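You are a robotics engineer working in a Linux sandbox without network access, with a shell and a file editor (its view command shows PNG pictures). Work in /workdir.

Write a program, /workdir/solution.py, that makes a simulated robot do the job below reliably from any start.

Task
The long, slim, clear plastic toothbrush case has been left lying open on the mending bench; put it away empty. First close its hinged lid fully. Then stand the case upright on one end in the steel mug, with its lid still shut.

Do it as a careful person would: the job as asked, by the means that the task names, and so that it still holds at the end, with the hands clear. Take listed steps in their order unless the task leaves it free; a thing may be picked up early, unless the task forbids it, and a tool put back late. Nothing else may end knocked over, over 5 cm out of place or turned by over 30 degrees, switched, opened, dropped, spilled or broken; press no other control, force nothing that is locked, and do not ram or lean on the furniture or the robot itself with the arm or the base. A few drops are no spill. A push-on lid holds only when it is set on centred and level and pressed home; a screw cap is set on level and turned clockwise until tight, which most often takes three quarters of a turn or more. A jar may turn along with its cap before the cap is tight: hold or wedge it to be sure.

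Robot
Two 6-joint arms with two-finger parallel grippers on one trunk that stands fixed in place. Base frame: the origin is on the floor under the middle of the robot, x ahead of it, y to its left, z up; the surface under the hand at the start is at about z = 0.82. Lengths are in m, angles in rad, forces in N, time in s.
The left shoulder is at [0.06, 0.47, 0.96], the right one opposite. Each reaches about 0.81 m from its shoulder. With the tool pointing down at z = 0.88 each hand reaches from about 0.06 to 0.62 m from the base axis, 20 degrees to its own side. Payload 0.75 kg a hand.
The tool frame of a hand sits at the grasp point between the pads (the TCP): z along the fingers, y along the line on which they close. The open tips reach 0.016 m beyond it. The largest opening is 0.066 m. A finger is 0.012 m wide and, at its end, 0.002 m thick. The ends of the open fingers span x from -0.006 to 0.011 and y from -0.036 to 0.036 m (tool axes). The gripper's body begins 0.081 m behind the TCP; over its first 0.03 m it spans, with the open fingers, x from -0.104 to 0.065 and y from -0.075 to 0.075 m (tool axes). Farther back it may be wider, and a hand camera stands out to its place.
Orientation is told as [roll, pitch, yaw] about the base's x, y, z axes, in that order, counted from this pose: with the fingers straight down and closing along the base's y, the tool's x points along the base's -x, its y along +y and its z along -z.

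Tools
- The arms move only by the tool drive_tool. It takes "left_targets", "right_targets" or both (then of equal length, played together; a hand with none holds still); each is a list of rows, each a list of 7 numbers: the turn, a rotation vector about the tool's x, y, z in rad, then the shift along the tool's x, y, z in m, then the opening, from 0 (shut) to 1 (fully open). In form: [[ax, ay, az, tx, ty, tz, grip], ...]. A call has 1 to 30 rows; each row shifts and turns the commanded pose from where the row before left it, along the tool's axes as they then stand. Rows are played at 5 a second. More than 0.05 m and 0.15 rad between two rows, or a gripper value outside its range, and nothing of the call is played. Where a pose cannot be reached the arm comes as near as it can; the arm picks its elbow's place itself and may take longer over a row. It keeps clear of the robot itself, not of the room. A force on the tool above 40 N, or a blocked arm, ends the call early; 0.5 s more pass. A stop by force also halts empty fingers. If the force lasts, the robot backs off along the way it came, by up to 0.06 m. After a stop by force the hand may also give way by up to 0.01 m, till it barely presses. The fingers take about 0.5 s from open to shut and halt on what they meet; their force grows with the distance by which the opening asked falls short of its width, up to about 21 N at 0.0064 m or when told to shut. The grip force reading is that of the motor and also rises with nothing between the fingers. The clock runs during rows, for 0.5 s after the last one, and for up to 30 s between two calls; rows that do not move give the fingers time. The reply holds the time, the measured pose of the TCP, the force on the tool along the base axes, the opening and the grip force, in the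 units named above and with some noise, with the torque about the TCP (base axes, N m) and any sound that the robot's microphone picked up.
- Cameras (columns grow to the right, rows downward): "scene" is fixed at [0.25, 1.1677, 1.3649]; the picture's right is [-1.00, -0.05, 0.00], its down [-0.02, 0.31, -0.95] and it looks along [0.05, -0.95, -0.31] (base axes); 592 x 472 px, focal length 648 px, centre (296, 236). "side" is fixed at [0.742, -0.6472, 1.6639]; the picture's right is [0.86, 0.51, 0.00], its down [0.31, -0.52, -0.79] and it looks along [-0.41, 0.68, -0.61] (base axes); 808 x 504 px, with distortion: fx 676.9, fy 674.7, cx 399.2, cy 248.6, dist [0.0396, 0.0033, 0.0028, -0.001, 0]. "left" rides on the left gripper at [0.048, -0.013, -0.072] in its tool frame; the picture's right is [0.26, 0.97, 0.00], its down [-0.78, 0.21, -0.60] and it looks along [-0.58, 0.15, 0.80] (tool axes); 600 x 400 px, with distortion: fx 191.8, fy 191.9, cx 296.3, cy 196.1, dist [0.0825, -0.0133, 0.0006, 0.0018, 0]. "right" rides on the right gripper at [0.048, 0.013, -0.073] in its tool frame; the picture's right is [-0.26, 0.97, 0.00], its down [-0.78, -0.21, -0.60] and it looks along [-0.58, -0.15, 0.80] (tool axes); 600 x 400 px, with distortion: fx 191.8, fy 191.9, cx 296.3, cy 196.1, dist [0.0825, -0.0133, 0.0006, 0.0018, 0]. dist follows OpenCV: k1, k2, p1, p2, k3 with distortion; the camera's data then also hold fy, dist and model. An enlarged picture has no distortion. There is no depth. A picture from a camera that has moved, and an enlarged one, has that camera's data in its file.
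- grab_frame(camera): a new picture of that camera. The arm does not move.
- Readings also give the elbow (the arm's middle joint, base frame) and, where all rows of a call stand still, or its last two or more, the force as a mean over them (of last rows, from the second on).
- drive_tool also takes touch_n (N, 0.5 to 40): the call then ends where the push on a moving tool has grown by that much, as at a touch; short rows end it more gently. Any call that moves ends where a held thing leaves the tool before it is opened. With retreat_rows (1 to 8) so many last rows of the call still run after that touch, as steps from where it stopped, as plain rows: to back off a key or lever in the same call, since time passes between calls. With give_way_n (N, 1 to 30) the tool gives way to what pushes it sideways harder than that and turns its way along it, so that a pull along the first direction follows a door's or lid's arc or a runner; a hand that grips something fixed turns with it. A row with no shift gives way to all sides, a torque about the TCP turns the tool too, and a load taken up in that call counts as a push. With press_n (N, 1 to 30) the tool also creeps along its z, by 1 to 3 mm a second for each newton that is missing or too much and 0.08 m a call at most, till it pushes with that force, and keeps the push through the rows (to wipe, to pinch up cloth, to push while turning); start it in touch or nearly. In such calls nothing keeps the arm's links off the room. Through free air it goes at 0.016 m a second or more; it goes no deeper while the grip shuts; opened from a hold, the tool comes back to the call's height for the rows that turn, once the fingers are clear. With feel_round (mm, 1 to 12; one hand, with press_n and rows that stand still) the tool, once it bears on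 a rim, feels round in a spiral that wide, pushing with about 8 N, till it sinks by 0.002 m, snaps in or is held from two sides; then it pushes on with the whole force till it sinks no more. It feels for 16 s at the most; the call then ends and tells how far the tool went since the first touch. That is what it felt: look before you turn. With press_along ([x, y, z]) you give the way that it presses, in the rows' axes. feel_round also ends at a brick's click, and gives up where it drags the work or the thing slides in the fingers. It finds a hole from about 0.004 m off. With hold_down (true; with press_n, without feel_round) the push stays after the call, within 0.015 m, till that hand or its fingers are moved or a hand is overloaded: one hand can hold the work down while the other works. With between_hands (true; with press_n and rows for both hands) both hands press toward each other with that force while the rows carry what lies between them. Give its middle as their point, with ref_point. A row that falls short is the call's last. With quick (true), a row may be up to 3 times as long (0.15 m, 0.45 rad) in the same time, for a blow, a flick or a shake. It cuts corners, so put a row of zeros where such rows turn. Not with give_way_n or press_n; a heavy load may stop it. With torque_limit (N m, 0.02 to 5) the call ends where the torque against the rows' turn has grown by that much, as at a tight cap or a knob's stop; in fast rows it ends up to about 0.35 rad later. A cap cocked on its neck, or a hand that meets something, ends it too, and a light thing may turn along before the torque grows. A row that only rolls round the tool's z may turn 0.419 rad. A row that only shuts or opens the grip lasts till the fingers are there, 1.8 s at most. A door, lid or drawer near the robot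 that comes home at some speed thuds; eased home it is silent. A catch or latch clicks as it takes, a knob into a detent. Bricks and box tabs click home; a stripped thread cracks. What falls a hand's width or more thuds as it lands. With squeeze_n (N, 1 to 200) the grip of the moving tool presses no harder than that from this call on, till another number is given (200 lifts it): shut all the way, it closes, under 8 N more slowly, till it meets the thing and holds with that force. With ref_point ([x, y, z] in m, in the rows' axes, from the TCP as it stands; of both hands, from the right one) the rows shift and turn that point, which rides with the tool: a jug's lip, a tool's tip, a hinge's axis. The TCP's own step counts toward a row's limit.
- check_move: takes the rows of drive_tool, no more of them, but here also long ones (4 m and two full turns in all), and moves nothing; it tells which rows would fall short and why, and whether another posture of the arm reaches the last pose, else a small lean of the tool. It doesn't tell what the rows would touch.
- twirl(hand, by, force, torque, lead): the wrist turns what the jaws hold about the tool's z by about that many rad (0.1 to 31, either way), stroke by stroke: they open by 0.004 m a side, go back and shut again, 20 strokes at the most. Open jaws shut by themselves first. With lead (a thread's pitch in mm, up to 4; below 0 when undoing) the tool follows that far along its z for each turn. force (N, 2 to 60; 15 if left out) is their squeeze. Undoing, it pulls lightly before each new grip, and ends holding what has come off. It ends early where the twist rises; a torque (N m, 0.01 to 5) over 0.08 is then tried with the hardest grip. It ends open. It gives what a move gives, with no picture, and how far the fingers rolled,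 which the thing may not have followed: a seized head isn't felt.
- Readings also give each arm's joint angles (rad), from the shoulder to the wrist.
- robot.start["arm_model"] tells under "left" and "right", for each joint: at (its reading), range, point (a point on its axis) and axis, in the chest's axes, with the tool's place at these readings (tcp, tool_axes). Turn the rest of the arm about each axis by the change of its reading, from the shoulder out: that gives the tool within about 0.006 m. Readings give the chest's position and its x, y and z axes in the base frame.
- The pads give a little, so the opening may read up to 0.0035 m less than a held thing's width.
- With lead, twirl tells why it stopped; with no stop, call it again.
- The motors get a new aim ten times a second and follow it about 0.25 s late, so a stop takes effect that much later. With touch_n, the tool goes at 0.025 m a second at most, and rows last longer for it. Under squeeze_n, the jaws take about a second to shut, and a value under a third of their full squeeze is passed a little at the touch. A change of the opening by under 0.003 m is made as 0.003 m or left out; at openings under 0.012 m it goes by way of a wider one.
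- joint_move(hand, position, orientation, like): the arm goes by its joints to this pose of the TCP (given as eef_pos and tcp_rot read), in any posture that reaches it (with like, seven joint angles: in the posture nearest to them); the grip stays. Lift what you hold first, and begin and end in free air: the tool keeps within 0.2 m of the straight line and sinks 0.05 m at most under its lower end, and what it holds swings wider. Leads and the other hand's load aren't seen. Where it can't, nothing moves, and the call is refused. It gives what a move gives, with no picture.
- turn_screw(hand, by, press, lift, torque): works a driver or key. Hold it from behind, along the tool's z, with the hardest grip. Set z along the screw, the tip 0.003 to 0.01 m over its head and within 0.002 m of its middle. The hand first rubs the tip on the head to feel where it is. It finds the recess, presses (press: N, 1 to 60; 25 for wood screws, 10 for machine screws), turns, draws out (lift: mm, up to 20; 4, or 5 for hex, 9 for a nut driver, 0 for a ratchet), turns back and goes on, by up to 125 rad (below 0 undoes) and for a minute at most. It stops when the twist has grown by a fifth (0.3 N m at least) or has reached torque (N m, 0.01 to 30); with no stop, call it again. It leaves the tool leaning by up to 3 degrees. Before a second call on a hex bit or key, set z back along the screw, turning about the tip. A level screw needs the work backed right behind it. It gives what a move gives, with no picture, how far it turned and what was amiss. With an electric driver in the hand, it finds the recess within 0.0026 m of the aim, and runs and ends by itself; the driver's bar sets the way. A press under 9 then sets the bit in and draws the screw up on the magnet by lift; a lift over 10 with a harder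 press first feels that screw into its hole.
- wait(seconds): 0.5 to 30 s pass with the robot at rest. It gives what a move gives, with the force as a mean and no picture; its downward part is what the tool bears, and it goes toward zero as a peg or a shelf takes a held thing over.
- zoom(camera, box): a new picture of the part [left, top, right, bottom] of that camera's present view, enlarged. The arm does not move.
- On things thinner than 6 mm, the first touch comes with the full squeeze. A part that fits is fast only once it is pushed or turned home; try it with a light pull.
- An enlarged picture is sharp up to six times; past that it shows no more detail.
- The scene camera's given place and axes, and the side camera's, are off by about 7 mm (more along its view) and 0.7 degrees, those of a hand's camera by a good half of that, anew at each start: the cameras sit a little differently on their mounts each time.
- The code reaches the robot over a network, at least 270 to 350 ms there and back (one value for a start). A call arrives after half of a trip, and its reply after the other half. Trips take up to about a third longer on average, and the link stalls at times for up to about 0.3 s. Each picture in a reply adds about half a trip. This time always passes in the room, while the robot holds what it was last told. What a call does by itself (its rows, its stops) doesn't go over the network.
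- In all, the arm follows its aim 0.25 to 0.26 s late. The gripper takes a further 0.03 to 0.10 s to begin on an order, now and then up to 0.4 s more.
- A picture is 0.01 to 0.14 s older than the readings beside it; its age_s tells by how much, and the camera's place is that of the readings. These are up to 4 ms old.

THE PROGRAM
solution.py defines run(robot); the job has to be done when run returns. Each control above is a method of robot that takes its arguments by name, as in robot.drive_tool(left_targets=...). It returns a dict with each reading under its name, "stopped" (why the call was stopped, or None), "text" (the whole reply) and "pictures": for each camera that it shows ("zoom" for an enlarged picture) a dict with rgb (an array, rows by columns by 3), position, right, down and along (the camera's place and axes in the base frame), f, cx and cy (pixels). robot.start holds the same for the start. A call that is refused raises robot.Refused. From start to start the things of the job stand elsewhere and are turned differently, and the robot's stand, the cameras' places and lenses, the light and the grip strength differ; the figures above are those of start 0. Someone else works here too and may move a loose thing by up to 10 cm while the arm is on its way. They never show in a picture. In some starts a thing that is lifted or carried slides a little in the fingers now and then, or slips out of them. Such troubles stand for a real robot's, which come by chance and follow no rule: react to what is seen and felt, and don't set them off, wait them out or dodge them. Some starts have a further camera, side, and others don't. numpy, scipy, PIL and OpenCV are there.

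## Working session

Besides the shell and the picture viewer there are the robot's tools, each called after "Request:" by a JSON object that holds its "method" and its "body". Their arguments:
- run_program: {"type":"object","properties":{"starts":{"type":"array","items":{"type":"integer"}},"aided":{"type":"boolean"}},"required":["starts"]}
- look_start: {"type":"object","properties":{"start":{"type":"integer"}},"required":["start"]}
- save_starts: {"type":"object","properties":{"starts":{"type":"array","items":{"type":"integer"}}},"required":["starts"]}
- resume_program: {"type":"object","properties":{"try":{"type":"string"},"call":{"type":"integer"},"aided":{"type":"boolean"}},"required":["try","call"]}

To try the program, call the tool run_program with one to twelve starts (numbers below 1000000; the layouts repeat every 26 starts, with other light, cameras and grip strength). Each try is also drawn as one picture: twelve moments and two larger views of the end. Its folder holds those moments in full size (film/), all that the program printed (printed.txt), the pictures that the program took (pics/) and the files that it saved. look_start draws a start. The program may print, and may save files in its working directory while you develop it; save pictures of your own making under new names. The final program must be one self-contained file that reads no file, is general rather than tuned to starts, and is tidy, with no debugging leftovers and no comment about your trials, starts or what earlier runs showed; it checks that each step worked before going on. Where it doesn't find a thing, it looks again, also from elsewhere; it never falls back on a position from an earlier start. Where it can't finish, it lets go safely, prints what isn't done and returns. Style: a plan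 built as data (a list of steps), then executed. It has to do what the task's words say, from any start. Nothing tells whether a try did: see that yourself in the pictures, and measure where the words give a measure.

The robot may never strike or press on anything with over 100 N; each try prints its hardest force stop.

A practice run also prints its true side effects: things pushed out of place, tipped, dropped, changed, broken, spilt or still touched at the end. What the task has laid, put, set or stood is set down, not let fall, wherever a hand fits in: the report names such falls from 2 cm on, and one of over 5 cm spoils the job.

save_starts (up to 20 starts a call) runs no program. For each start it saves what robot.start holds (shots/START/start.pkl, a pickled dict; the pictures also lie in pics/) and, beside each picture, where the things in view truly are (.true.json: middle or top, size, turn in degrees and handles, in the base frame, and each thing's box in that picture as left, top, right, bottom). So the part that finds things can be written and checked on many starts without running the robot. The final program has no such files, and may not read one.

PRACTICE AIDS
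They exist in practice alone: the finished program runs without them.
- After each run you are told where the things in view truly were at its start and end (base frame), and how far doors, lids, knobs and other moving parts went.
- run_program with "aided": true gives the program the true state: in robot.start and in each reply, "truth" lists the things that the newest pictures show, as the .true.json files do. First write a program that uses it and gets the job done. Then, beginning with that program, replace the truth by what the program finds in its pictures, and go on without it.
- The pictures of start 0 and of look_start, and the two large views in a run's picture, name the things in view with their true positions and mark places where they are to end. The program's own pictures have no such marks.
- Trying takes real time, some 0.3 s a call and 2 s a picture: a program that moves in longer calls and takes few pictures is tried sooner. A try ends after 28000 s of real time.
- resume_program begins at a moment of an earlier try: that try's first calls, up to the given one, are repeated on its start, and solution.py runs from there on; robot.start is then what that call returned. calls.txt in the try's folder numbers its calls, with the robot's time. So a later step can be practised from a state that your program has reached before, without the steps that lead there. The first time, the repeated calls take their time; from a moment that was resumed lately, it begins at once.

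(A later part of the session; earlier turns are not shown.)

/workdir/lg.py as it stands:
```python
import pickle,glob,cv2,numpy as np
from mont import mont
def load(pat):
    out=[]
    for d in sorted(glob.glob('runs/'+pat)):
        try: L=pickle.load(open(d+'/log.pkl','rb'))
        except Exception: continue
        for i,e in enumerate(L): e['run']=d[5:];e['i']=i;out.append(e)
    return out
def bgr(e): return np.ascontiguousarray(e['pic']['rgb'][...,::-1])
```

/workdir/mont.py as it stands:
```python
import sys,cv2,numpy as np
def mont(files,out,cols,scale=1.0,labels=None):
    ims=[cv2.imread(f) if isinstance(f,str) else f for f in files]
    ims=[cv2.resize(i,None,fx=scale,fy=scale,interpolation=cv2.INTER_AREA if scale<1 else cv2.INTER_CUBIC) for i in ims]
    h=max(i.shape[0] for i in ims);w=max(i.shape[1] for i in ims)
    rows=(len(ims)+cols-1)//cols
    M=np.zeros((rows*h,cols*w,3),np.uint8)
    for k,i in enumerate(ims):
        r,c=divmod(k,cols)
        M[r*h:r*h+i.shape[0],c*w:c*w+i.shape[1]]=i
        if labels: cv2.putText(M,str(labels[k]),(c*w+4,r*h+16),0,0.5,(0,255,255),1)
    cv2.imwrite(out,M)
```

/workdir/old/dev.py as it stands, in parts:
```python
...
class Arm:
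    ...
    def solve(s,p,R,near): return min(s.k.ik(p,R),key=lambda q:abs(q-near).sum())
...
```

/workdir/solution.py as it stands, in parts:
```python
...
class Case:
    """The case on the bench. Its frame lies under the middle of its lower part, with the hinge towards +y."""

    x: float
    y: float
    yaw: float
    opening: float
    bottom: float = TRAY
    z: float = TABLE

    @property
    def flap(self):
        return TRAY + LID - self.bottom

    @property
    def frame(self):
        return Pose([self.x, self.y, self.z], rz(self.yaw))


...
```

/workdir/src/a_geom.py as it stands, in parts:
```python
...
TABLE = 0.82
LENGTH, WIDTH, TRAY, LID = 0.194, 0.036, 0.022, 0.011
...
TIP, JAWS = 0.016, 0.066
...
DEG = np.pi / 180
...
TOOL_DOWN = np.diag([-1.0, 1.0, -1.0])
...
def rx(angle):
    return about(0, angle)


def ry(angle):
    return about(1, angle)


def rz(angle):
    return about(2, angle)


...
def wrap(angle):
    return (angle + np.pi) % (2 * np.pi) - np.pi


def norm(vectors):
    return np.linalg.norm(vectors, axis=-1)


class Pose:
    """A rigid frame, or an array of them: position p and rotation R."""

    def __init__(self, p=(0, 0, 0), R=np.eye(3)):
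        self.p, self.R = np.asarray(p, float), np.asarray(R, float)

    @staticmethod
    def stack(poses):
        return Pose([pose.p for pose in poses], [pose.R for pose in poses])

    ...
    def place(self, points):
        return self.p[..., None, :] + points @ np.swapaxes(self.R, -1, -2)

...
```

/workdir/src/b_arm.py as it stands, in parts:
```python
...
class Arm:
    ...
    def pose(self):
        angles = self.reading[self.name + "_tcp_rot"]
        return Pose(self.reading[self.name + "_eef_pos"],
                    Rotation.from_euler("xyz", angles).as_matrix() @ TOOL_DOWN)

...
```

View /workdir/v/a.png

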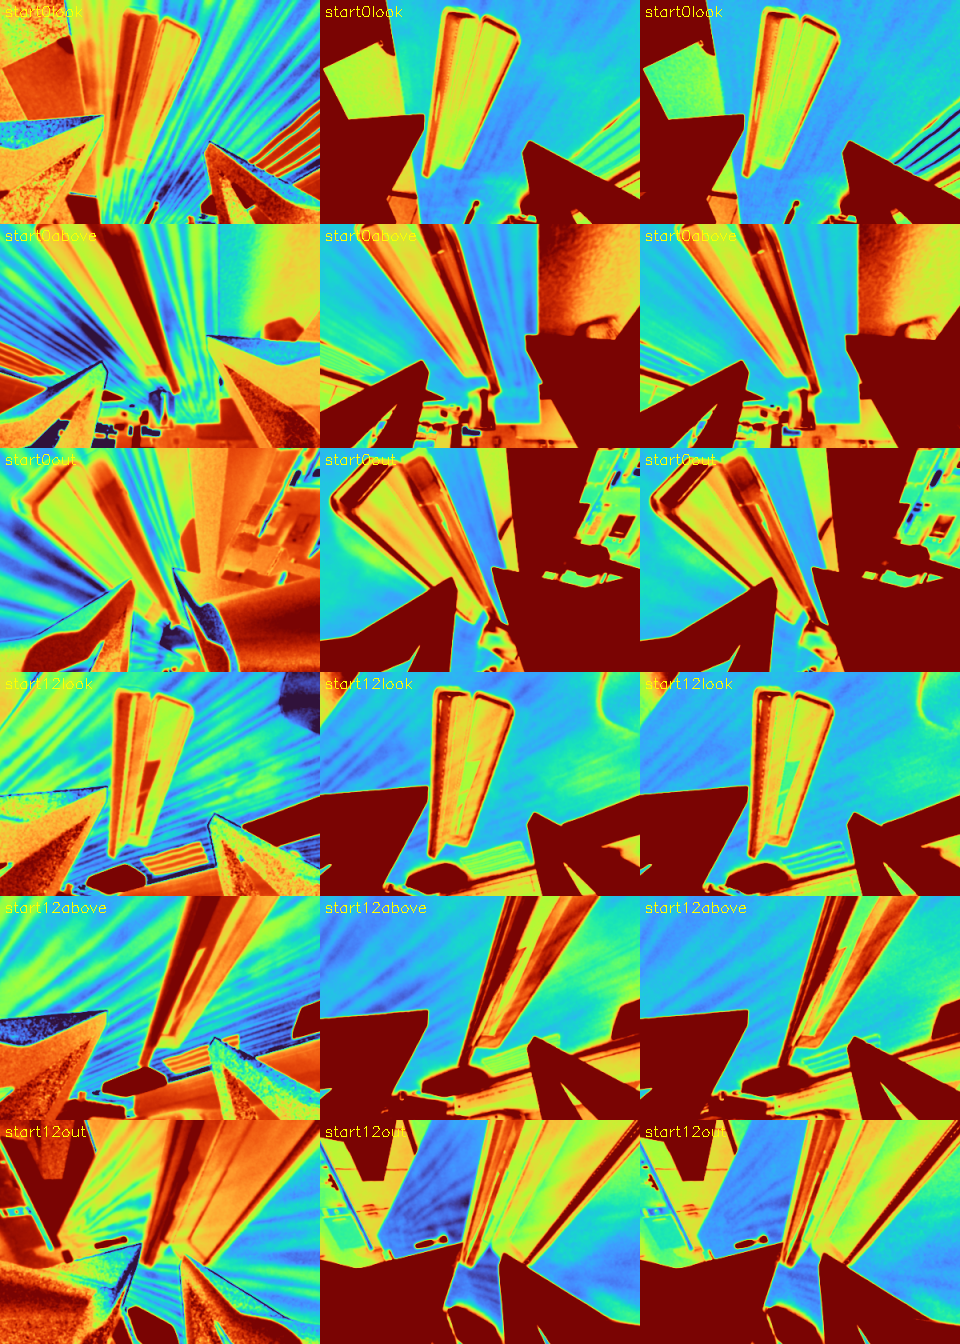

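```bash
cd /workdir; cat > src/c_case.py <<'EOF'


# ---------------------------------------------------------------- pictures

def grid(*axes):
    return np.array(list(product(*axes)), float)


def blur(image, sigma):
    return cv2.GaussianBlur(image.astype(np.float32), (0, 0), sigma)


def ramp(value, low, high):
    return np.clip((value - low) / (high - low), 0, 1)


class View:
    """A picture, freed of distortion, with its camera and what each pixel says about the wood.

    Its tint is a mix of the colour channels in which the wood's grain cancels,
    so that clear plastic stands out as a step above the bench's level.
    """

    def __init__(self, picture, arm=None):
        self.camera = Pose(picture["position"], np.column_stack([picture[k] for k in ("right", "down", "along")]))
        self.focal, self.centre = picture["f"], np.array([picture["cx"], picture["cy"]])
        rgb, seen = picture["rgb"], np.full(picture["rgb"].shape[:2], 255, np.uint8)
        if picture.get("dist") is not None:
            lens = np.array([[self.focal, 0, self.centre[0]], [0, picture["fy"], self.centre[1]], [0, 0, 1]])
            plain = np.array([[self.focal, 0, self.centre[0]], [0, self.focal, self.centre[1]], [0, 0, 1]])
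            rgb, seen = (cv2.undistort(image, lens, np.array(picture["dist"]), None, plain) for image in (rgb, seen))
        for side in (-1, 1) if arm else ():
            finger = np.vstack([grid((-0.007, 0.007), (-0.001, 0.004), [TIP + 0.001]),
                                grid((-0.016, 0.02), (-0.001, 0.052), [-0.045])]) + [0, arm.opening / 2, 0]
            outline = cv2.convexHull(self.project(arm.pose.place(finger * [1, side, 1])).astype(np.int32))
            cv2.fillConvexPoly(seen, outline, 0)
        self.seen = cv2.erode(seen, np.ones((5, 5), np.uint8)) == 255
        logs = np.log(blur(rgb, 0.8) + 8)
        self.light = logs[..., 1]
        self.tint, level = self.against_wood(logs)
        self.wood = ((1 - ramp(self.tint, 0.04, 0.09)) * self.seen).astype(np.float32)
        self.clear = (ramp(self.tint, 0.04, 0.09) * ramp(self.light - level, -1.3, -0.9) * self.seen).astype(np.float32)

    def against_wood(self, logs):
        red, green, blue = np.moveaxis(logs, -1, 0)
        rows, columns = np.indices(red.shape)
        rays = np.dstack([columns - self.centre[0], rows - self.centre[1], np.full(red.shape, self.focal)])
        rays = rays @ self.camera.R.T
        ahead = self.camera.p[0] + rays[..., 0] * (TABLE - self.camera.p[2]) / np.minimum(rays[..., 2], -1e-3)
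        wood = self.seen & (red - blue > 0.2) & (red > np.log(60)) & (ahead > 0.28) & (ahead < 0.6) & (rays[..., 2] < 0)
        if wood.sum() < 500:
            return np.ones_like(red), 5.0
        tint = green - red / 0.65
        wood &= tint < np.percentile(tint[wood], 40) + 0.12
        inner = cv2.erode(wood.astype(np.uint8), np.ones((9, 9), np.uint8)) > 0
        if inner.sum() > 500:
            grain_red, grain_green = ((channel - blur(channel, 3))[inner] for channel in (red, green))
            tint = green - red / np.clip(grain_red @ grain_green / (grain_green @ grain_green), 0.5, 0.8)
        level = usual = np.percentile(tint[wood], 45)
        for slack in (0.07, 0.05, 0.04):
            weight = (self.seen & (np.abs(tint - level + 0.04) < slack + 0.04) & (red - blue > 0.15)).astype(np.float32)
            sums = [cv2.resize(blur(cv2.resize(image, None, fx=0.25, fy=0.25, interpolation=cv2.INTER_AREA), 6),
                               red.shape[::-1]) for image in (weight * (tint - usual), weight)]
            level = usual + sums[0] / (sums[1] + 0.01)
        return (tint - level).astype(np.float32), np.median(green[wood])

    def project(self, points):
        local = (points - self.camera.p) @ self.camera.R
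        return self.centre + self.focal * local[..., :2] / np.maximum(local[..., 2:], 0.005)

    def sample(self, image, pixels):
        return ndimage.map_coordinates(image, np.moveaxis(pixels[..., ::-1], -1, 0), np.float32, order=1)

    def from_above(self, image, xs, ys, z):
        """The image as it falls on a level grid at height z."""
        points = np.stack(np.broadcast_arrays(xs[:, None], ys[None, :], z), -1)
        return self.sample(image, self.project(points))


# ---------------------------------------------------------------- the case

def rounded_box(height):
    quarter = np.array([[LENGTH / 2, WIDTH / 2 - 0.005], [LENGTH / 2 - 0.0015, WIDTH / 2 - 0.0015],
                        [LENGTH / 2 - 0.005, WIDTH / 2]])
    return np.array([[*(corner * signs), z] for corner in quarter for signs in grid((-1, 1), (-1, 1))
                     for z in (0, height)])


@dataclass(frozen=True)
class Case:
    """The case on the bench. Its frame lies under the middle of its lower part, with the hinge towards +y.

    The lower part is the tray, or the lid if the case has tipped over; the other part is the flap.
    """

    x: float
    y: float
    yaw: float
    opening: float
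    bottom: float = TRAY
    z: float = TABLE
    roll: float = 0.0
    pitch: float = 0.0

    @property
    def flap(self):
        return TRAY + LID - self.bottom

    @property
    def frame(self):
        return Pose([self.x, self.y, self.z], rz(self.yaw))

    def at(self, frame):
        return replace(self, x=frame.p[0], y=frame.p[1], z=frame.p[2], yaw=np.arctan2(frame.R[1, 0], frame.R[0, 0]))

    def parts(self):
        """The frames of the lower part and the flap, as they appear to a camera that is read slightly askew."""
        lower = self.frame @ Pose(R=rx(self.roll) @ ry(self.pitch))
        return [lower, lower @ Pose([0, WIDTH / 2, self.bottom], rx(-self.opening)) @ Pose([0, -WIDTH / 2, 0])]


def silhouette(view, frames, heights, spacing=5):
    """Points on the outline of some rounded boxes: their box, their place on it and the outward normal."""
    boxes = [rounded_box(height) for height in heights]
    corners = [view.project(frame.place(box)).astype(np.float32) for frame, box in zip(frames, boxes)]
    hulls = [cv2.convexHull(pixels, returnPoints=False)[:, 0] for pixels in corners]
    found = []
    for part, (frame, box, pixels, hull) in enumerate(zip(frames, boxes, corners, hulls)):
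        depth = np.maximum((frame.place(box) - view.camera.p) @ view.camera.R[:, 2], 0.005)
        for a, b in zip(hull, np.roll(hull, -1)):
            run = pixels[b] - pixels[a]
            count = int(min(norm(run) / spacing + 0.4, 150))
            for share in (np.arange(count) + 0.5) / max(count, 1):
                pixel = pixels[a] + share * run
                if all(cv2.pointPolygonTest(corners[other][hulls[other]], pixel.tolist(), True) < -1.5
                       for other in range(len(frames)) if other != part):
                    along = share * depth[a] / (share * depth[a] + (1 - share) * depth[b])
                    found.append([part, *(box[a] + along * (box[b] - box[a])), *(run[::-1] * [1, -1] / norm(run))])
    found = np.array(found).reshape(-1, 6)
    return found[:, 0].astype(int), found[:, 1:4], found[:, 4:]


def nearest_steps(view, pixels, normals, reach):
    """How far out along each normal the tint steps down to bare wood, and whether it does."""
    offsets = np.arange(-reach - 4, reach + 4.1, 0.5)
    lines = pixels[:, None] + offsets[:, None] * normals[:, None]
    tint, wood, clear = (view.sample(image, lines) for image in (view.tint, view.wood, view.clear))
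    fall = np.minimum(tint[:, 6:-10], 0.6) - np.minimum(tint[:, 10:-6], 0.6)
    peak = fall >= ndimage.maximum_filter1d(fall, 5, axis=1)
    worth = np.minimum(fall, 0.1) * peak * np.maximum(wood[:, 14:-2], wood[:, 16:]) * clear[:, 5:-11]
    worth *= 1 - 0.5 * (offsets[8:-8] / reach) ** 2
    return offsets[8:-8][worth.argmax(1)], worth.max(1) > 0.015


def fit_outline(view, frames_of, heights, start, spread, reaches):
    """Move a model onto the outline of the clear plastic. Gives its numbers and the share of outline that agrees."""
    start, spread = np.asarray(start, float), np.asarray(spread, float)
    change = np.zeros(len(start))

    def pixels_of(change):
        frames = Pose.stack(frames_of(start + change * spread))[part]
        return view.project(frames.place(points[:, None])[:, 0])

    for reach in (*reaches, None):
        part, points, normals = silhouette(view, frames_of(start + change * spread), heights)
        if len(part) < 10:
            return start, 0.0
        pixels = pixels_of(change)
        offsets, hit = nearest_steps(view, pixels, normals, reach or 2)
        if reach is None or hit.sum() < 8:
            break
        goal, softness = (normals * pixels).sum(1) + offsets, max(1.0, reach / 5)
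        for _ in range(4):
            misses = ((normals * pixels_of(change)).sum(1) - goal)[hit]
            slopes = np.column_stack([((normals * pixels_of(change + 0.01 * unit)).sum(1) - goal)[hit] - misses
                                      for unit in np.eye(len(start))]) / 0.01
            weights = 0.3 / (softness ** 2 + misses ** 2)
            change = change - np.linalg.solve(slopes.T * weights @ slopes + np.eye(len(start)),
                                              slopes.T * weights @ misses + change)
    shown = view.sample(view.seen, pixels + 4 * normals) * view.sample(view.seen, pixels - 4 * normals) > 0.9
    on_wood = view.sample(view.wood, pixels - 3 * normals) > 0.5
    agreement = ((hit & shown).sum() - (on_wood & shown).sum()) / max(shown.sum(), 0.4 * min(len(part), 100))
    return start + change * spread, agreement - 0.004 * change @ change


def fit_case(view, guess, slack, hinge=0.0):
    """The case near a guess that may be off by `slack` metres and, in its hinge, by `hinge` radians."""
    names = ("x", "y", "yaw", "opening", "z", "roll", "pitch")
    guess = replace(guess, pitch=0.0)
    away = guess.frame.p - view.camera.p
    spread = [slack, slack, 6 * slack, hinge, 0.004 + 0.03 * norm(away[:2]), 2.5 * DEG, 2.5 * DEG]
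    reach = np.clip(slack * view.focal / norm(away), 4, 30)

    def case_of(numbers):
        return replace(guess, **dict(zip(names, numbers)))

    numbers, agreement = fit_outline(view, lambda numbers: case_of(numbers).parts(), (guess.bottom, guess.flap),
                                     [getattr(guess, name) for name in names], spread,
                                     (reach, 0.7 * reach + 1, 0.3 * reach + 2, 3))
    return agreement, case_of(numbers)


CELL = 0.003
XS, YS = np.arange(0.12, 0.72, CELL), np.arange(-0.75, 0.75, CELL)


def streaks(view, count):
    """The likeliest places and directions of a long clear thing with wood on both sides."""
    clear, wood = (view.from_above(image, XS, YS, TABLE + 0.018) for image in (view.clear, view.wood))
    dx, dy = np.mgrid[-45:46, -45:46] * CELL
    scores, yaws = [], np.arange(0, 180, 7.5) * DEG
    for yaw in yaws:
        along, across = dx * np.cos(yaw) + dy * np.sin(yaw), dy * np.cos(yaw) - dx * np.sin(yaw)

        def mean(image, middle, half):
            patch = ((np.abs(along - middle[0]) < half[0]) & (np.abs(across - middle[1]) < half[1])).astype(np.float32)
            return cv2.filter2D(image, -1, patch / patch.sum(), borderType=cv2.BORDER_CONSTANT)

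        left, right = (np.maximum(mean(wood, (0, side * 0.031), (0.08, 0.004)) * 0.9,
                                  mean(wood, (0, side * 0.05), (0.08, 0.005))) for side in (-1, 1))
        ends = sum(mean(wood, (side * 0.12, 0), (0.008, 0.014)) for side in (-1, 1))
        core = mean(clear, (0, 0), (0.088, 0.012)) + 0.2 * mean(clear, (0, 0), (0.097, 0.024))
        scores.append(core ** 4 * (np.minimum(left, right) + 0.2 * (left + right) + 0.3 * ends))
    best, found = np.max(scores, 0) * ((XS > 0.22) & (XS < 0.62))[:, None], []
    for _ in range(count):
        i, j = np.unravel_index(best.argmax(), best.shape)
        if best[i, j] < 0.15:
            break
        found.append((XS[i], YS[j], yaws[np.argmax([score[i, j] for score in scores])]))
        best[np.hypot(XS[:, None] - XS[i], YS - YS[j]) < 0.05] = 0
    return found


POSTURES = [dict(opening=110 * DEG), dict(opening=55 * DEG), dict(opening=0.0),
            dict(opening=110 * DEG, bottom=LID, roll=-15 * DEG, z=TABLE + 0.005), dict(opening=55 * DEG, bottom=LID)]


def find_cases(view, postures, count):
    """Fit the case, in each of these postures and either way round, to the likeliest streaks; best first."""
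    fits = []
    for (x, y, yaw), posture, end in product(streaks(view, count), postures, (0, np.pi)):
        if posture["opening"] or not end:
            guess = Case(x, y, yaw + end, **posture)
            middle = np.mean([part.p for part in guess.parts()], 0)
            guess = replace(guess, x=2 * x - middle[0], y=2 * y - middle[1])
            fits.append(fit_case(view, guess, 0.02, min(posture["opening"], 12 * DEG)))
    return sorted(fits, key=lambda fit: -fit[0])
EOF
sed -i '/^def grid/,/^$/d' src/d_plan.py; sed -n 1,12p src/d_plan.py
cat > tv.py <<'EOF'
from lg import *
import time,sys
exec(''.join(open('src/'+f).read() for f in('a_geom.py','c_case.py')))
np.set_printoptions(precision=3,suppress=True,linewidth=200)
class A:
    def __init__(s,e):
        r,h=e['reading'],e['cam']; s.opening=r[h+'_grip_width']
        s.pose=Pose(r[h+'_eef_pos'],Rotation.from_euler('xyz',r[h+'_tcp_rot']).as_matrix()@TOOL_DOWN)
def view(e):
    v=View(e['pic'],A(e) if e['cam'] in('left','right') else None); p=e['pic']; im=bgr(e)
    if p.get('dist') is not None:
        im=cv2.undistort(im,np.array([[p['f'],0,p['cx']],[0,p['fy'],p['cy']],[0,0,1]]),np.array(p['dist']),None,np.array([[p['f'],0,p['cx']],[0,p['f'],p['cy']],[0,0,1]]))
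    v.im=im; return v
def maps(v):
    im=v.im.copy().astype(float); im[...,0]+=120*v.clear; im[...,1]+=40*v.wood; im[~v.seen]=im[~v.seen]*0.8+[0,0,50]
    return np.clip(im,0,255).astype(np.uint8)
def draw(v,frames,heights,im,k=1,col=(0,255,0)):
    part,pts,n=silhouette(v,frames,heights)
    if not len(part): return
    px=v.project(Pose.stack(frames)[part].place(pts[:,None])[:,0]); off,hit=nearest_steps(v,px,n,2)
    for p,h in zip(px,hit): cv2.circle(im,tuple(int(x) for x in((p+.5)*k-.5)*8),8,col if h else(0,0,255),-1,cv2.LINE_AA,3)
def tcase(e):
    c=e['T']['toothbrush travel case'];return Case(*c['centre'][:2],c['yaw']*DEG,e['T']['travel case lid']['now']*DEG)
def show(c): return '%.3f %.3f z%+.0f y%.0f op%.0f b%d r%.0f p%.0f'%(c.x,c.y,1000*(c.z-TABLE),wrap(c.yaw)/DEG,c.opening/DEG,c.bottom*1000,c.roll/DEG,c.pitch/DEG)
EOF
cat > t.py <<'EOF'
from tv import *
L=[e for e in load('011_*') if e['tag'] in('look','out','hover','above')]
ims=[maps(view(e)) for e in L[:12]]
mont(ims,'v/a.png',3,0.8,[e['run'][4:]+e['tag'] for e in L])
for e in load('011_*'):
    if e['tag'] in('look','survey'):
        t=time.time();v=view(e);F=find_cases(v,POSTURES if e['tag']=='look' else POSTURES[:1],1 if e['tag']=='look' else 3)
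        print(e['run'][4:],e['tag'],e['cam'],show(tcase(e))[:28],'|',*['%.2f %s |'%(a,show(c)) for a,c in F[:2]],'%.1f'%(time.time()-t))
EOF
python3 t.py
```

```text
# ---------------------------------------------------------------- planning


FINGERS = np.array([[x, side * y, z] for side in (-1, 1) for x in (-0.01, 0.01)
                    for y, z in ((0.036, TIP), (0.05, -0.015), (0.065, -0.045))])
BODY = np.vstack([grid((-0.03, 0, 0.03), np.linspace(-0.075, 0.075, 5), (-0.081, -0.12)),
                  grid((-0.104, -0.07, 0.065), (-0.03, 0, 0.03), (-0.081, -0.12)),
                  grid((-0.04, 0.04), (-0.04, 0.04), (-0.16, -0.22))])
OUTLINE = grid(np.linspace(-LENGTH / 2, LENGTH / 2, 9), (-WIDTH / 2, WIDTH / 2), (0, TRAY + LID))

start0 survey scene 0.387 0.029 z+0 y83 op110 b2 | 0.95 0.387 -0.053 z-25 y81 op112 b22 r-0 p1 | 0.92 0.382 -0.005 z-3 y83 op112 b22 r-0 p-0 | 1.5
start0 survey right 0.387 0.029 z+0 y83 op110 b2 | 1.00 0.381 0.044 z-3 y84 op114 b22 r-0 p1 | 0.99 0.391 0.062 z-15 y86 op112 b22 r-0 p-0 | 1.5
start0 survey left 0.387 0.029 z+0 y83 op110 b2 | 0.99 0.395 0.028 z-17 y76 op114 b22 r0 p-0 | 0.45 0.398 0.070 z-8 y79 op103 b22 r1 p-0 | 1.6
start0 survey side 0.387 0.029 z+0 y83 op110 b2 | 1.00 0.376 0.046 z-14 y83 op104 b22 r0 p-0 | 0.59 0.353 0.047 z+11 y-97 op110 b22 r-0 p-0 | 1.7
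start0 look left 0.387 0.029 z+0 y83 op110 b2 | 1.00 0.384 0.036 z-3 y78 op111 b22 r-1 p-2 | 0.96 0.385 0.035 z-15 y78 op0 b22 r-1 p-1 | 1.6
start12 survey scene 0.435 0.080 z+0 y132 op110 b | 0.45 0.369 0.009 z-12 y-45 op108 b22 r0 p-1 | 0.09 0.379 0.050 z+7 y6 op111 b22 r0 p-1 | 2.5
start12 survey right 0.435 0.080 z+0 y132 op110 b | 1.00 0.442 0.106 z-1 y132 op115 b22 r-0 p1 | 0.56 0.419 0.143 z-4 y124 op106 b22 r0 p1 | 1.5
start12 survey left 0.435 0.080 z+0 y132 op110 b | 1.00 0.417 0.071 z-5 y130 op109 b22 r-0 p-1 | 0.69 0.425 0.027 z-7 y-53 op103 b22 r0 p-1 | 1.5
start12 survey side 0.435 0.080 z+0 y132 op110 b | 0.94 0.417 0.095 z-11 y133 op112 b22 r-0 p-0 | 0.50 0.401 0.075 z+12 y-47 op119 b22 r-1 p1 | 1.6
start12 look left 0.435 0.080 z+0 y132 op110 b | 0.99 0.431 0.079 z+4 y132 op109 b22 r-0 p-0 | 0.81 0.413 0.059 z+3 y132 op0 b22 r-0 p1 | 2.1
start12 look left 0.377 0.063 z+0 y131 op-0 b2 | 0.74 0.400 0.030 z-13 y-49 op28 b22 r1 p0 | 0.68 0.406 0.033 z-11 y130 op33 b22 r1 p0 | 1.9
start2 survey scene 0.444 -0.057 z+0 y-132 op110 | 0.97 0.437 -0.110 z-11 y-133 op108 b22 r-0 p-2 | 0.33 0.415 -0.158 z+15 y-90 op123 b22 r-1 p2 | 1.5
start2 survey right 0.444 -0.057 z+0 y-132 op110 | 0.99 0.452 -0.063 z+7 y-131 op108 b22 r0 p-1 | 0.34 0.454 -0.095 z+4 y48 op120 b22 r-1 p-0 | 1.5
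start2 survey left 0.444 -0.057 z+0 y-132 op110 | 0.95 0.442 -0.059 z+7 y-132 op115 b22 r-1 p1 | 0.94 0.456 -0.055 z+2 y49 op111 b22 r-0 p-1 | 1.5
start2 survey side 0.444 -0.057 z+0 y-132 op110 | 0.64 0.450 -0.073 z-20 y-130 op104 b22 r0 p2 | 0.20 0.457 -0.103 z+4 y50 op110 b22 r0 p-2 | 1.6
start2 look right 0.444 -0.057 z+0 y-132 op110 | 0.75 0.450 -0.055 z-1 y-130 op108 b22 r0 p-0 | 0.71 0.451 -0.052 z-4 y-130 op86 b11 r-14 p-0 | 1.7
start9 survey scene 0.434 -0.227 z+0 y20 op110 b | 0.92 0.420 -0.243 z+1 y18 op117 b22 r0 p0 | 0.74 0.395 -0.268 z-7 y21 op115 b22 r-1 p-1 | 1.5
start9 survey right 0.434 -0.227 z+0 y20 op110 b | 0.94 0.434 -0.243 z-2 y18 op110 b22 r-0 p-0 | 0.78 0.472 -0.205 z-2 y-163 op112 b22 r-0 p0 | 1.8
start9 survey left 0.434 -0.227 z+0 y20 op110 b | 0.55 0.434 -0.294 z-9 y96 op110 b22 r0 p-1 | 0.50 0.435 -0.237 z-0 y14 op110 b22 r0 p-0 | 3.0
start9 survey side 0.434 -0.227 z+0 y20 op110 b | 1.00 0.419 -0.240 z-3 y20 op112 b22 r-0 p-0 | 0.55 0.387 -0.262 z-19 y19 op110 b22 r0 p1 | 1.7
start9 look right 0.434 -0.227 z+0 y20 op110 b | 0.86 0.432 -0.232 z-1 y18 op110 b22 r-0 p2 | 0.82 0.427 -0.206 z+0 y17 op0 b22 r-0 p0 | 2.0
start9 look right 0.421 -0.266 z+0 y17 op-0 b2 | 0.79 0.418 -0.269 z-8 y-165 op15 b11 r2 p-1 | 0.68 0.419 -0.272 z-4 y15 op0 b22 r-0 p0 | 1.8
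start9 look right 0.387 -0.099 z+0 y-58 op-0 b | 0.95 0.386 -0.110 z-8 y-59 op33 b22 r1 p-0 | 0.91 0.390 -0.107 z+1 y121 op0 b22 r0 p1 | 1.7
```

View /workdir/v/a.png

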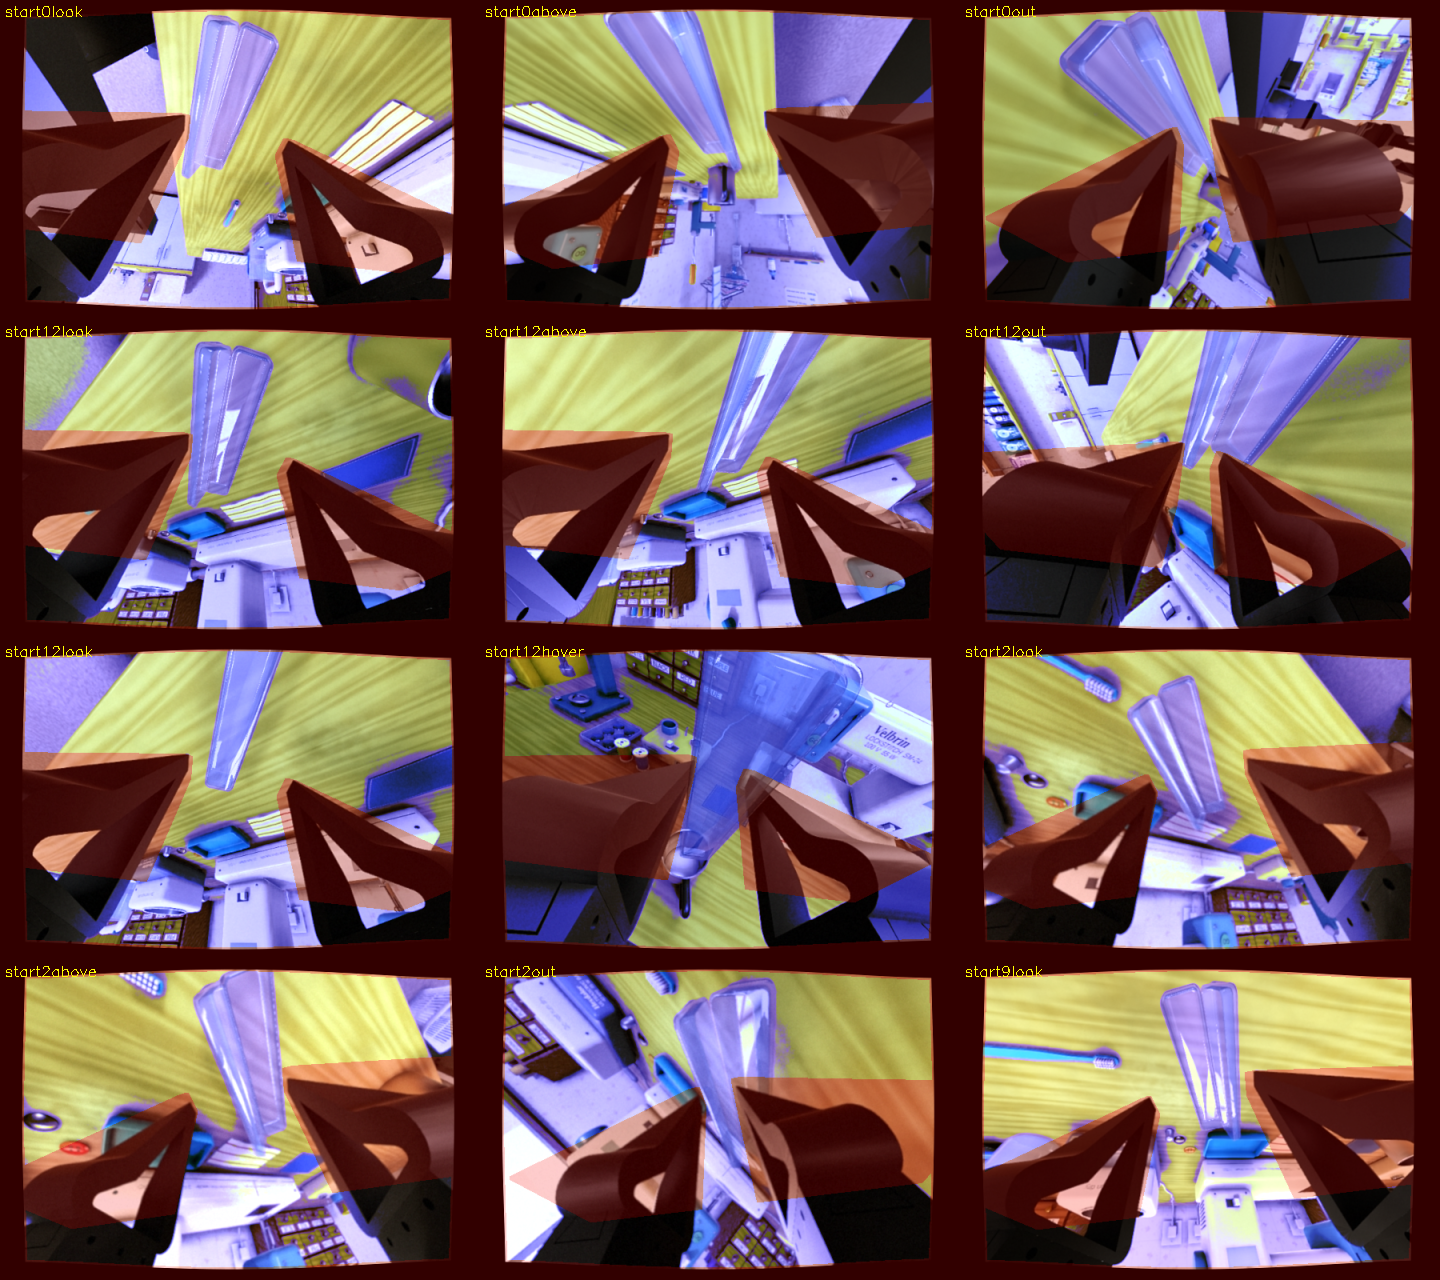

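```bash
cd /workdir; sed -n '/^locate/,/^press/p' runs/011_start12/trace.txt | head -24| cut -c1-150; cat > t.py <<'EOF'
from tv import *
ims=[];lab=[]
for e in load('011_*'):
    if e['tag'] in('look',):
        v=view(e);F=find_cases(v,POSTURES,1)
        for a,c in F[:2]:
            im=cv2.resize(v.im[:280,170:430],None,fx=1.4,fy=1.4); big=cv2.resize(v.im,None,fx=1.4,fy=1.4,interpolation=cv2.INTER_CUBIC)
            draw(v,c.parts(),(c.bottom,c.flap),big,1.4); ims.append(big[:370,240:600]); lab.append('%.2f '%a+show(c)[12:])
mont(ims[:12],'v/a.png',4,1,lab)
EOF
python3 t.py
```

```text
locate
   12.9 l 12 [396 123 941] lag [-0 -1 0] F [-10 10 -2] w 0.066 | [0.435, 0.08, 0.831] y132.0 t0 lid 110.0 mug [0.404, 0.247] 
 pic look left
pinch
   15.0 l 3 [400 56 910] lag [-2 -1 1] F [-9 12 0] w 0.066 | [0.435, 0.08, 0.831] y132.0 t0 lid 110.0 mug [0.404, 0.247] 
 pic above left
   17.4 l 5 [409 66 871] lag [-1 2 -0] F [1 -3 6] w 0.066 | [0.382, 0.148, 0.831] y139.0 t0 lid 110.0 mug [0.404, 0.247] 
 pic astride left
   19.3 l 1 [410 67 869] lag [-0 3 -3] F [-4 5 2] w 0.0096 | [0.392, 0.151, 0.838] y133.0 t14 lid 109.8 mug [0.404, 0.247] 
   21.6 l 7 [394 -15 902] lag [-1 -0 0] F [-10 18 -1] w 0.0096 | [0.376, 0.068, 0.87] y133.0 t14 lid 109.8 mug [0.404, 0.247] 
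   23.2 l 4 [393 -15 870] lag [-2 0 -1] F [2 -3 5] w 0.0096 | [0.375, 0.068, 0.839] y133.0 t14 lid 109.8 mug [0.404, 0.247] 
fold
   26.4 l 12 [430 11 883] lag [1 -5 16] F [-14 8 10] w 0.0096 | [0.38, 0.071, 0.832] y132.0 t0 lid 64.0 mug [0.404, 0.247] 
   28.1 l 1 [430 11 883] lag [1 -5 16] F [0 0 -1] w 0.0254 | [0.38, 0.071, 0.831] y132.0 t0 lid 63.8 mug [0.404, 0.247] 
   29.7 l 4 [446 32 891] lag [0 1 2] F [-4 2 -6] w 0.0254 | [0.382, 0.073, 0.831] y133.0 t0 lid 63.5 mug [0.404, 0.247] 
 pic out left
   31.7 l 3 [428 17 900] lag [-1 2 -5] F [19 -13 -5] w 0.0 | [0.379, 0.07, 0.831] y131.0 t0 lid 63.5 mug [0.404, 0.247] 
 pic behind left
press
locate
   45.2 l 11 [391 55 940] lag [-1 2 -1] F [-2 3 3] w 0.066 | [0.377, 0.063, 0.831] y131.0 t0 lid -0.0 mug [0.404, 0.247] 
 pic look left
relay
take
```

View /workdir/v/a.png

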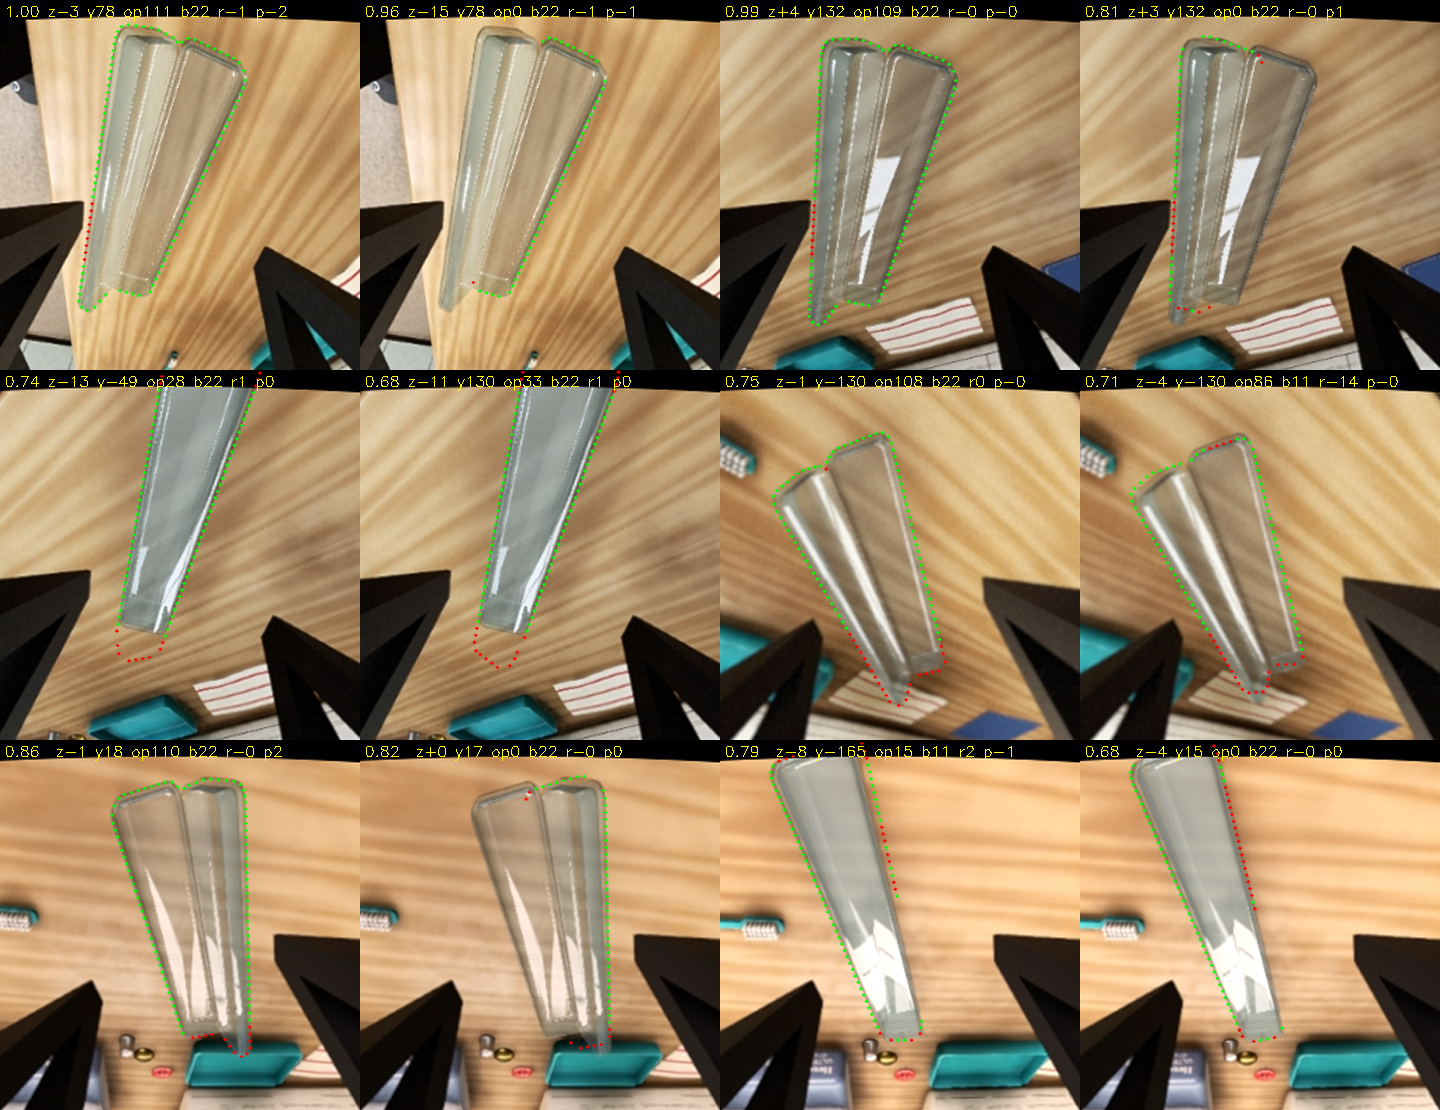

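```bash
cd /workdir; python3 - <<'EOF'
s=open('src/c_case.py').read()
a=s.index('def silhouette'); b=s.index('def fit_outline')
s=s[:a]+'''def silhouette(view, frames, heights):
    """Points on the outline of some rounded boxes: their box, their place on it and the outward normal."""
    boxes = [rounded_box(height) for height in heights]
    corners = [view.project(frame.place(box)).astype(np.float32) for frame, box in zip(frames, boxes)]
    hulls = [cv2.convexHull(pixels, returnPoints=False)[:, 0] for pixels in corners]
    found = []
    for part, (box, pixels, hull) in enumerate(zip(boxes, corners, hulls)):
        for a, b in zip(hull, np.roll(hull, -1)):
            run = pixels[b] - pixels[a]
            count = int(min(norm(run) / 2.5, norm(box[b] - box[a]) / 0.004) + 0.4)
            for share in (np.arange(count) + 0.5) / max(count, 1):
                found.append([part, *(box[a] + share * (box[b] - box[a])), *(run[::-1] * [1, -1] / norm(run))])
    found = np.array(found).reshape(-1, 6)
    parts = found[:, 0].astype(int)
    pixels = view.project(Pose.stack(frames)[parts].place(found[:, None, 1:4])[:, 0])
    outer = [all(cv2.pointPolygonTest(corners[other][hulls[other]], pixel.tolist(), True) < 0.3 * (other - part)
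                 for other in range(len(frames)) if other != part) for part, pixel in zip(parts, pixels)]
    return parts[outer], found[outer, 1:4], found[outer, 4:]


def nearest_steps(view, pixels, normals, reach):
    """How far out along each normal the tint steps down to bare wood, and how clearly it does."""
    offsets = np.arange(-reach - 4, reach + 4.1, 0.5)
    lines = pixels[:, None] + offsets[:, None] * normals[:, None]
    tint, seen, clear = (view.sample(image, lines) for image in (view.tint, view.seen, view.clear))
    tint = np.minimum(tint, 0.7)
    fall = tint[:, 6:-10] - tint[:, 10:-6]
    peak = fall >= ndimage.maximum_filter1d(fall, 5, axis=1)
    bare = 1 - ramp(np.minimum(tint[:, 13:-3], tint[:, 16:]), 0.05, 0.25)
    worth = ramp(fall, 0.01, 0.06) * peak * bare * seen[:, 12:-4] * clear[:, 5:-11]
    best = (worth * (1 - 0.4 * (offsets[8:-8] / reach) ** 2)).argmax(1)
    return offsets[8:-8][best], worth[np.arange(len(best)), best]


'''+s[b:]
s=s.replace('''        offsets, hit = nearest_steps(view, pixels, normals, reach or 2)
        if reach is None or hit.sum() < 8:''','''        offsets, worth = nearest_steps(view, pixels, normals, reach or 1.5)
        if reach is None or worth.sum() < 5:''')
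s=s.replace('''            misses = ((normals * pixels_of(change)).sum(1) - goal)[hit]
            slopes = np.column_stack([((normals * pixels_of(change + 0.01 * unit)).sum(1) - goal)[hit] - misses
                                      for unit in np.eye(len(start))]) / 0.01
            weights = 0.3 / (softness ** 2 + misses ** 2)''','''            misses = (normals * pixels_of(change)).sum(1) - goal
            slopes = np.column_stack([(normals * pixels_of(change + 0.01 * unit)).sum(1) - goal - misses
                                      for unit in np.eye(len(start))]) / 0.01
            weights = 0.4 * worth / (softness ** 2 + misses ** 2)''')
s=s.replace('''    on_wood = view.sample(view.wood, pixels - 3 * normals) > 0.5
    agreement = ((hit & shown).sum() - (on_wood & shown).sum()) / max(shown.sum(), 0.4 * min(len(part), 100))''','''    on_wood = view.sample(view.wood, pixels - 2.5 * normals)
    agreement = (np.sqrt(worth) - 2 * on_wood)[shown].sum() / max(shown.sum(), 0.35 * len(part))''')
s=s.replace('''grid((-0.007, 0.007), (-0.001, 0.004), [TIP + 0.001]),
                                grid((-0.016, 0.02), (-0.001, 0.052), [-0.045])]) + [0, arm.opening / 2, 0]''','''grid((-0.006, 0.006), (0.001, 0.003), [TIP]),
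                                grid((-0.012, 0.024), (0.001, 0.05), [-0.058])]) + [0, arm.opening / 2, 0]''')
s=s.replace("self.seen = cv2.erode(seen, np.ones((5, 5), np.uint8)) == 255","self.seen = cv2.erode(seen, np.ones((3, 3), np.uint8)) == 255")
open('src/c_case.py','w').write(s)
s=open('tv.py').read()
s=s.replace("col if h else(0,0,255)","(0,int(255*min(1,2*h)),int(255*min(1,2-2*h)))")
open('tv.py','w').write(s)
EOF
cat > t.py <<'EOF'
from tv import *
ims=[];lab=[]
for e in load('011_*'):
    if e['tag']=='survey' or e['tag'] in('hover','hover2','down','gripped'): continue
    v=view(e)
    if e['tag']=='look':
        F=find_cases(v,POSTURES,1); a,c=F[0]; x='| %.2f %s'%(F[1][0],show(F[1][1]))
    else:
        g=c
        if e['tag']=='out': g=Case(**e['case'])
        a,c=fit_case(v,g,0.012,(15 if e['tag'] in('out','behind') else 3)*DEG*(g.opening>0)); x=''
    print(e['run'][4:],e['tag'],show(tcase(e))[:30],'| %.2f'%a,show(c),x)
    big=v.im.copy();big[~v.seen]=big[~v.seen]*0.8+[0,0,50];draw(v,c.parts(),(c.bottom,c.flap),big); ims.append(big[:290,120:480]); lab.append(e['tag']+' %.2f '%a+show(c)[12:])
mont(ims[:20],'v/a.png',4,1,lab)
EOF
python3 t.py
```

```text
start0 look 0.387 0.029 z+0 y83 op110 b22  | 0.77 0.384 0.036 z-3 y78 op112 b22 r-1 p-2 | 0.66 0.385 0.035 z-16 y78 op0 b22 r-1 p-1
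start0 above 0.387 0.029 z+0 y83 op110 b22  | 0.96 0.390 0.035 z+3 y83 op112 b22 r-1 p-0 
start0 astride 0.387 0.029 z+0 y83 op110 b22  | 0.79 0.389 0.032 z+3 y83 op110 b22 r-2 p-0 
start0 out 0.410 0.026 z+0 y84 op52 b22 r | 0.64 0.412 0.028 z+2 y85 op53 b22 r-0 p-0 
start0 behind 0.403 0.026 z+0 y81 op43 b22 r | 0.97 0.404 0.032 z-1 y82 op53 b22 r-2 p-0 
start12 look 0.435 0.080 z+0 y132 op110 b22 | 0.76 0.431 0.080 z+3 y132 op109 b22 r-0 p-0 | 0.64 0.431 0.079 z-9 y132 op0 b22 r0 p0
start12 above 0.435 0.080 z+0 y132 op110 b22 | 0.93 0.426 0.084 z+4 y132 op108 b22 r0 p-1 
start12 astride 0.382 0.148 z+0 y139 op110 b22 | -0.39 0.420 0.080 z+7 y137 op108 b22 r1 p2 
start12 out 0.382 0.073 z+0 y133 op64 b22  | -0.21 0.439 0.018 z+3 y133 op68 b22 r-0 p2 
start12 behind 0.379 0.070 z+0 y131 op64 b22  | 0.60 0.435 0.014 z+3 y131 op67 b22 r-0 p1 
start12 look 0.377 0.063 z+0 y131 op-0 b22  | 0.93 0.384 0.061 z-11 y131 op21 b11 r1 p-0 | 0.93 0.377 0.057 z-7 y-50 op12 b11 r2 p0
start12 over 0.377 0.063 z+0 y131 op-0 b22  | 0.92 0.383 0.067 z-4 y131 op20 b11 r3 p-1 
start12 around 0.377 0.063 z+0 y131 op-0 b22  | 0.74 0.381 0.070 z-4 y132 op19 b11 r3 p0 
start2 look 0.444 -0.057 z+0 y-132 op110 b | 0.80 0.450 -0.055 z-3 y-130 op105 b22 r-2 p-1 | 0.79 0.451 -0.054 z-7 y50 op0 b22 r-2 p1
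start2 above 0.444 -0.057 z+0 y-132 op110 b | 0.90 0.448 -0.055 z-4 y-130 op106 b22 r-2 p-1 
start2 astride 0.444 -0.057 z+0 y-132 op110 b | 0.88 0.448 -0.054 z-5 y-130 op107 b22 r-1 p-1 
start2 out 0.429 -0.043 z+0 y-135 op55 b2 | 0.58 0.440 -0.041 z-2 y-132 op57 b22 r-0 p1 
start2 behind 0.429 -0.043 z+0 y-135 op55 b2 | 0.82 0.438 -0.042 z-5 y-133 op59 b22 r-0 p-1 
start9 look 0.434 -0.227 z+0 y20 op110 b22 | 0.76 0.428 -0.201 z-14 y17 op0 b22 r2 p0 | 0.75 0.428 -0.200 z-12 y-162 op124 b22 r-0 p-2
start9 above 0.434 -0.227 z+0 y20 op110 b22 | -0.71 0.425 -0.198 z-15 y18 op0 b22 r2 p0 
start9 astride 0.404 -0.228 z+0 y17 op110 b22 | 0.29 0.418 -0.203 z-18 y15 op0 b22 r0 p1 
start9 out 0.417 -0.261 z+0 y17 op54 b22  | 0.80 0.419 -0.254 z-0 y17 op61 b22 r-0 p3 
start9 behind 0.417 -0.261 z+0 y17 op54 b22  | 0.63 0.420 -0.256 z-0 y17 op61 b22 r-0 p2 
start9 look 0.421 -0.266 z+0 y17 op-0 b22  | 0.96 0.419 -0.272 z-4 y15 op0 b22 r-1 p0 | 0.92 0.420 -0.278 z-9 y15 op23 b11 r1 p1
start9 over 0.421 -0.266 z+0 y17 op-0 b22  | 0.99 0.419 -0.269 z-0 y15 op0 b22 r-1 p1 
start9 around 0.421 -0.266 z+0 y17 op-0 b22  | 0.91 0.424 -0.267 z-0 y15 op0 b22 r-0 p1 
start9 look 0.387 -0.099 z+0 y-58 op-0 b22 | 0.99 0.389 -0.107 z+0 y121 op0 b22 r1 p1 | 0.95 0.388 -0.109 z-8 y-59 op25 b22 r2 p-0
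start9 over 0.387 -0.099 z+0 y-58 op-0 b22 | 0.99 0.387 -0.111 z-4 y119 op0 b22 r-2 p0 
start9 around 0.387 -0.099 z+0 y-58 op-0 b22 | 0.86 0.384 -0.111 z-3 y119 op0 b22 r-2 p-0 
```

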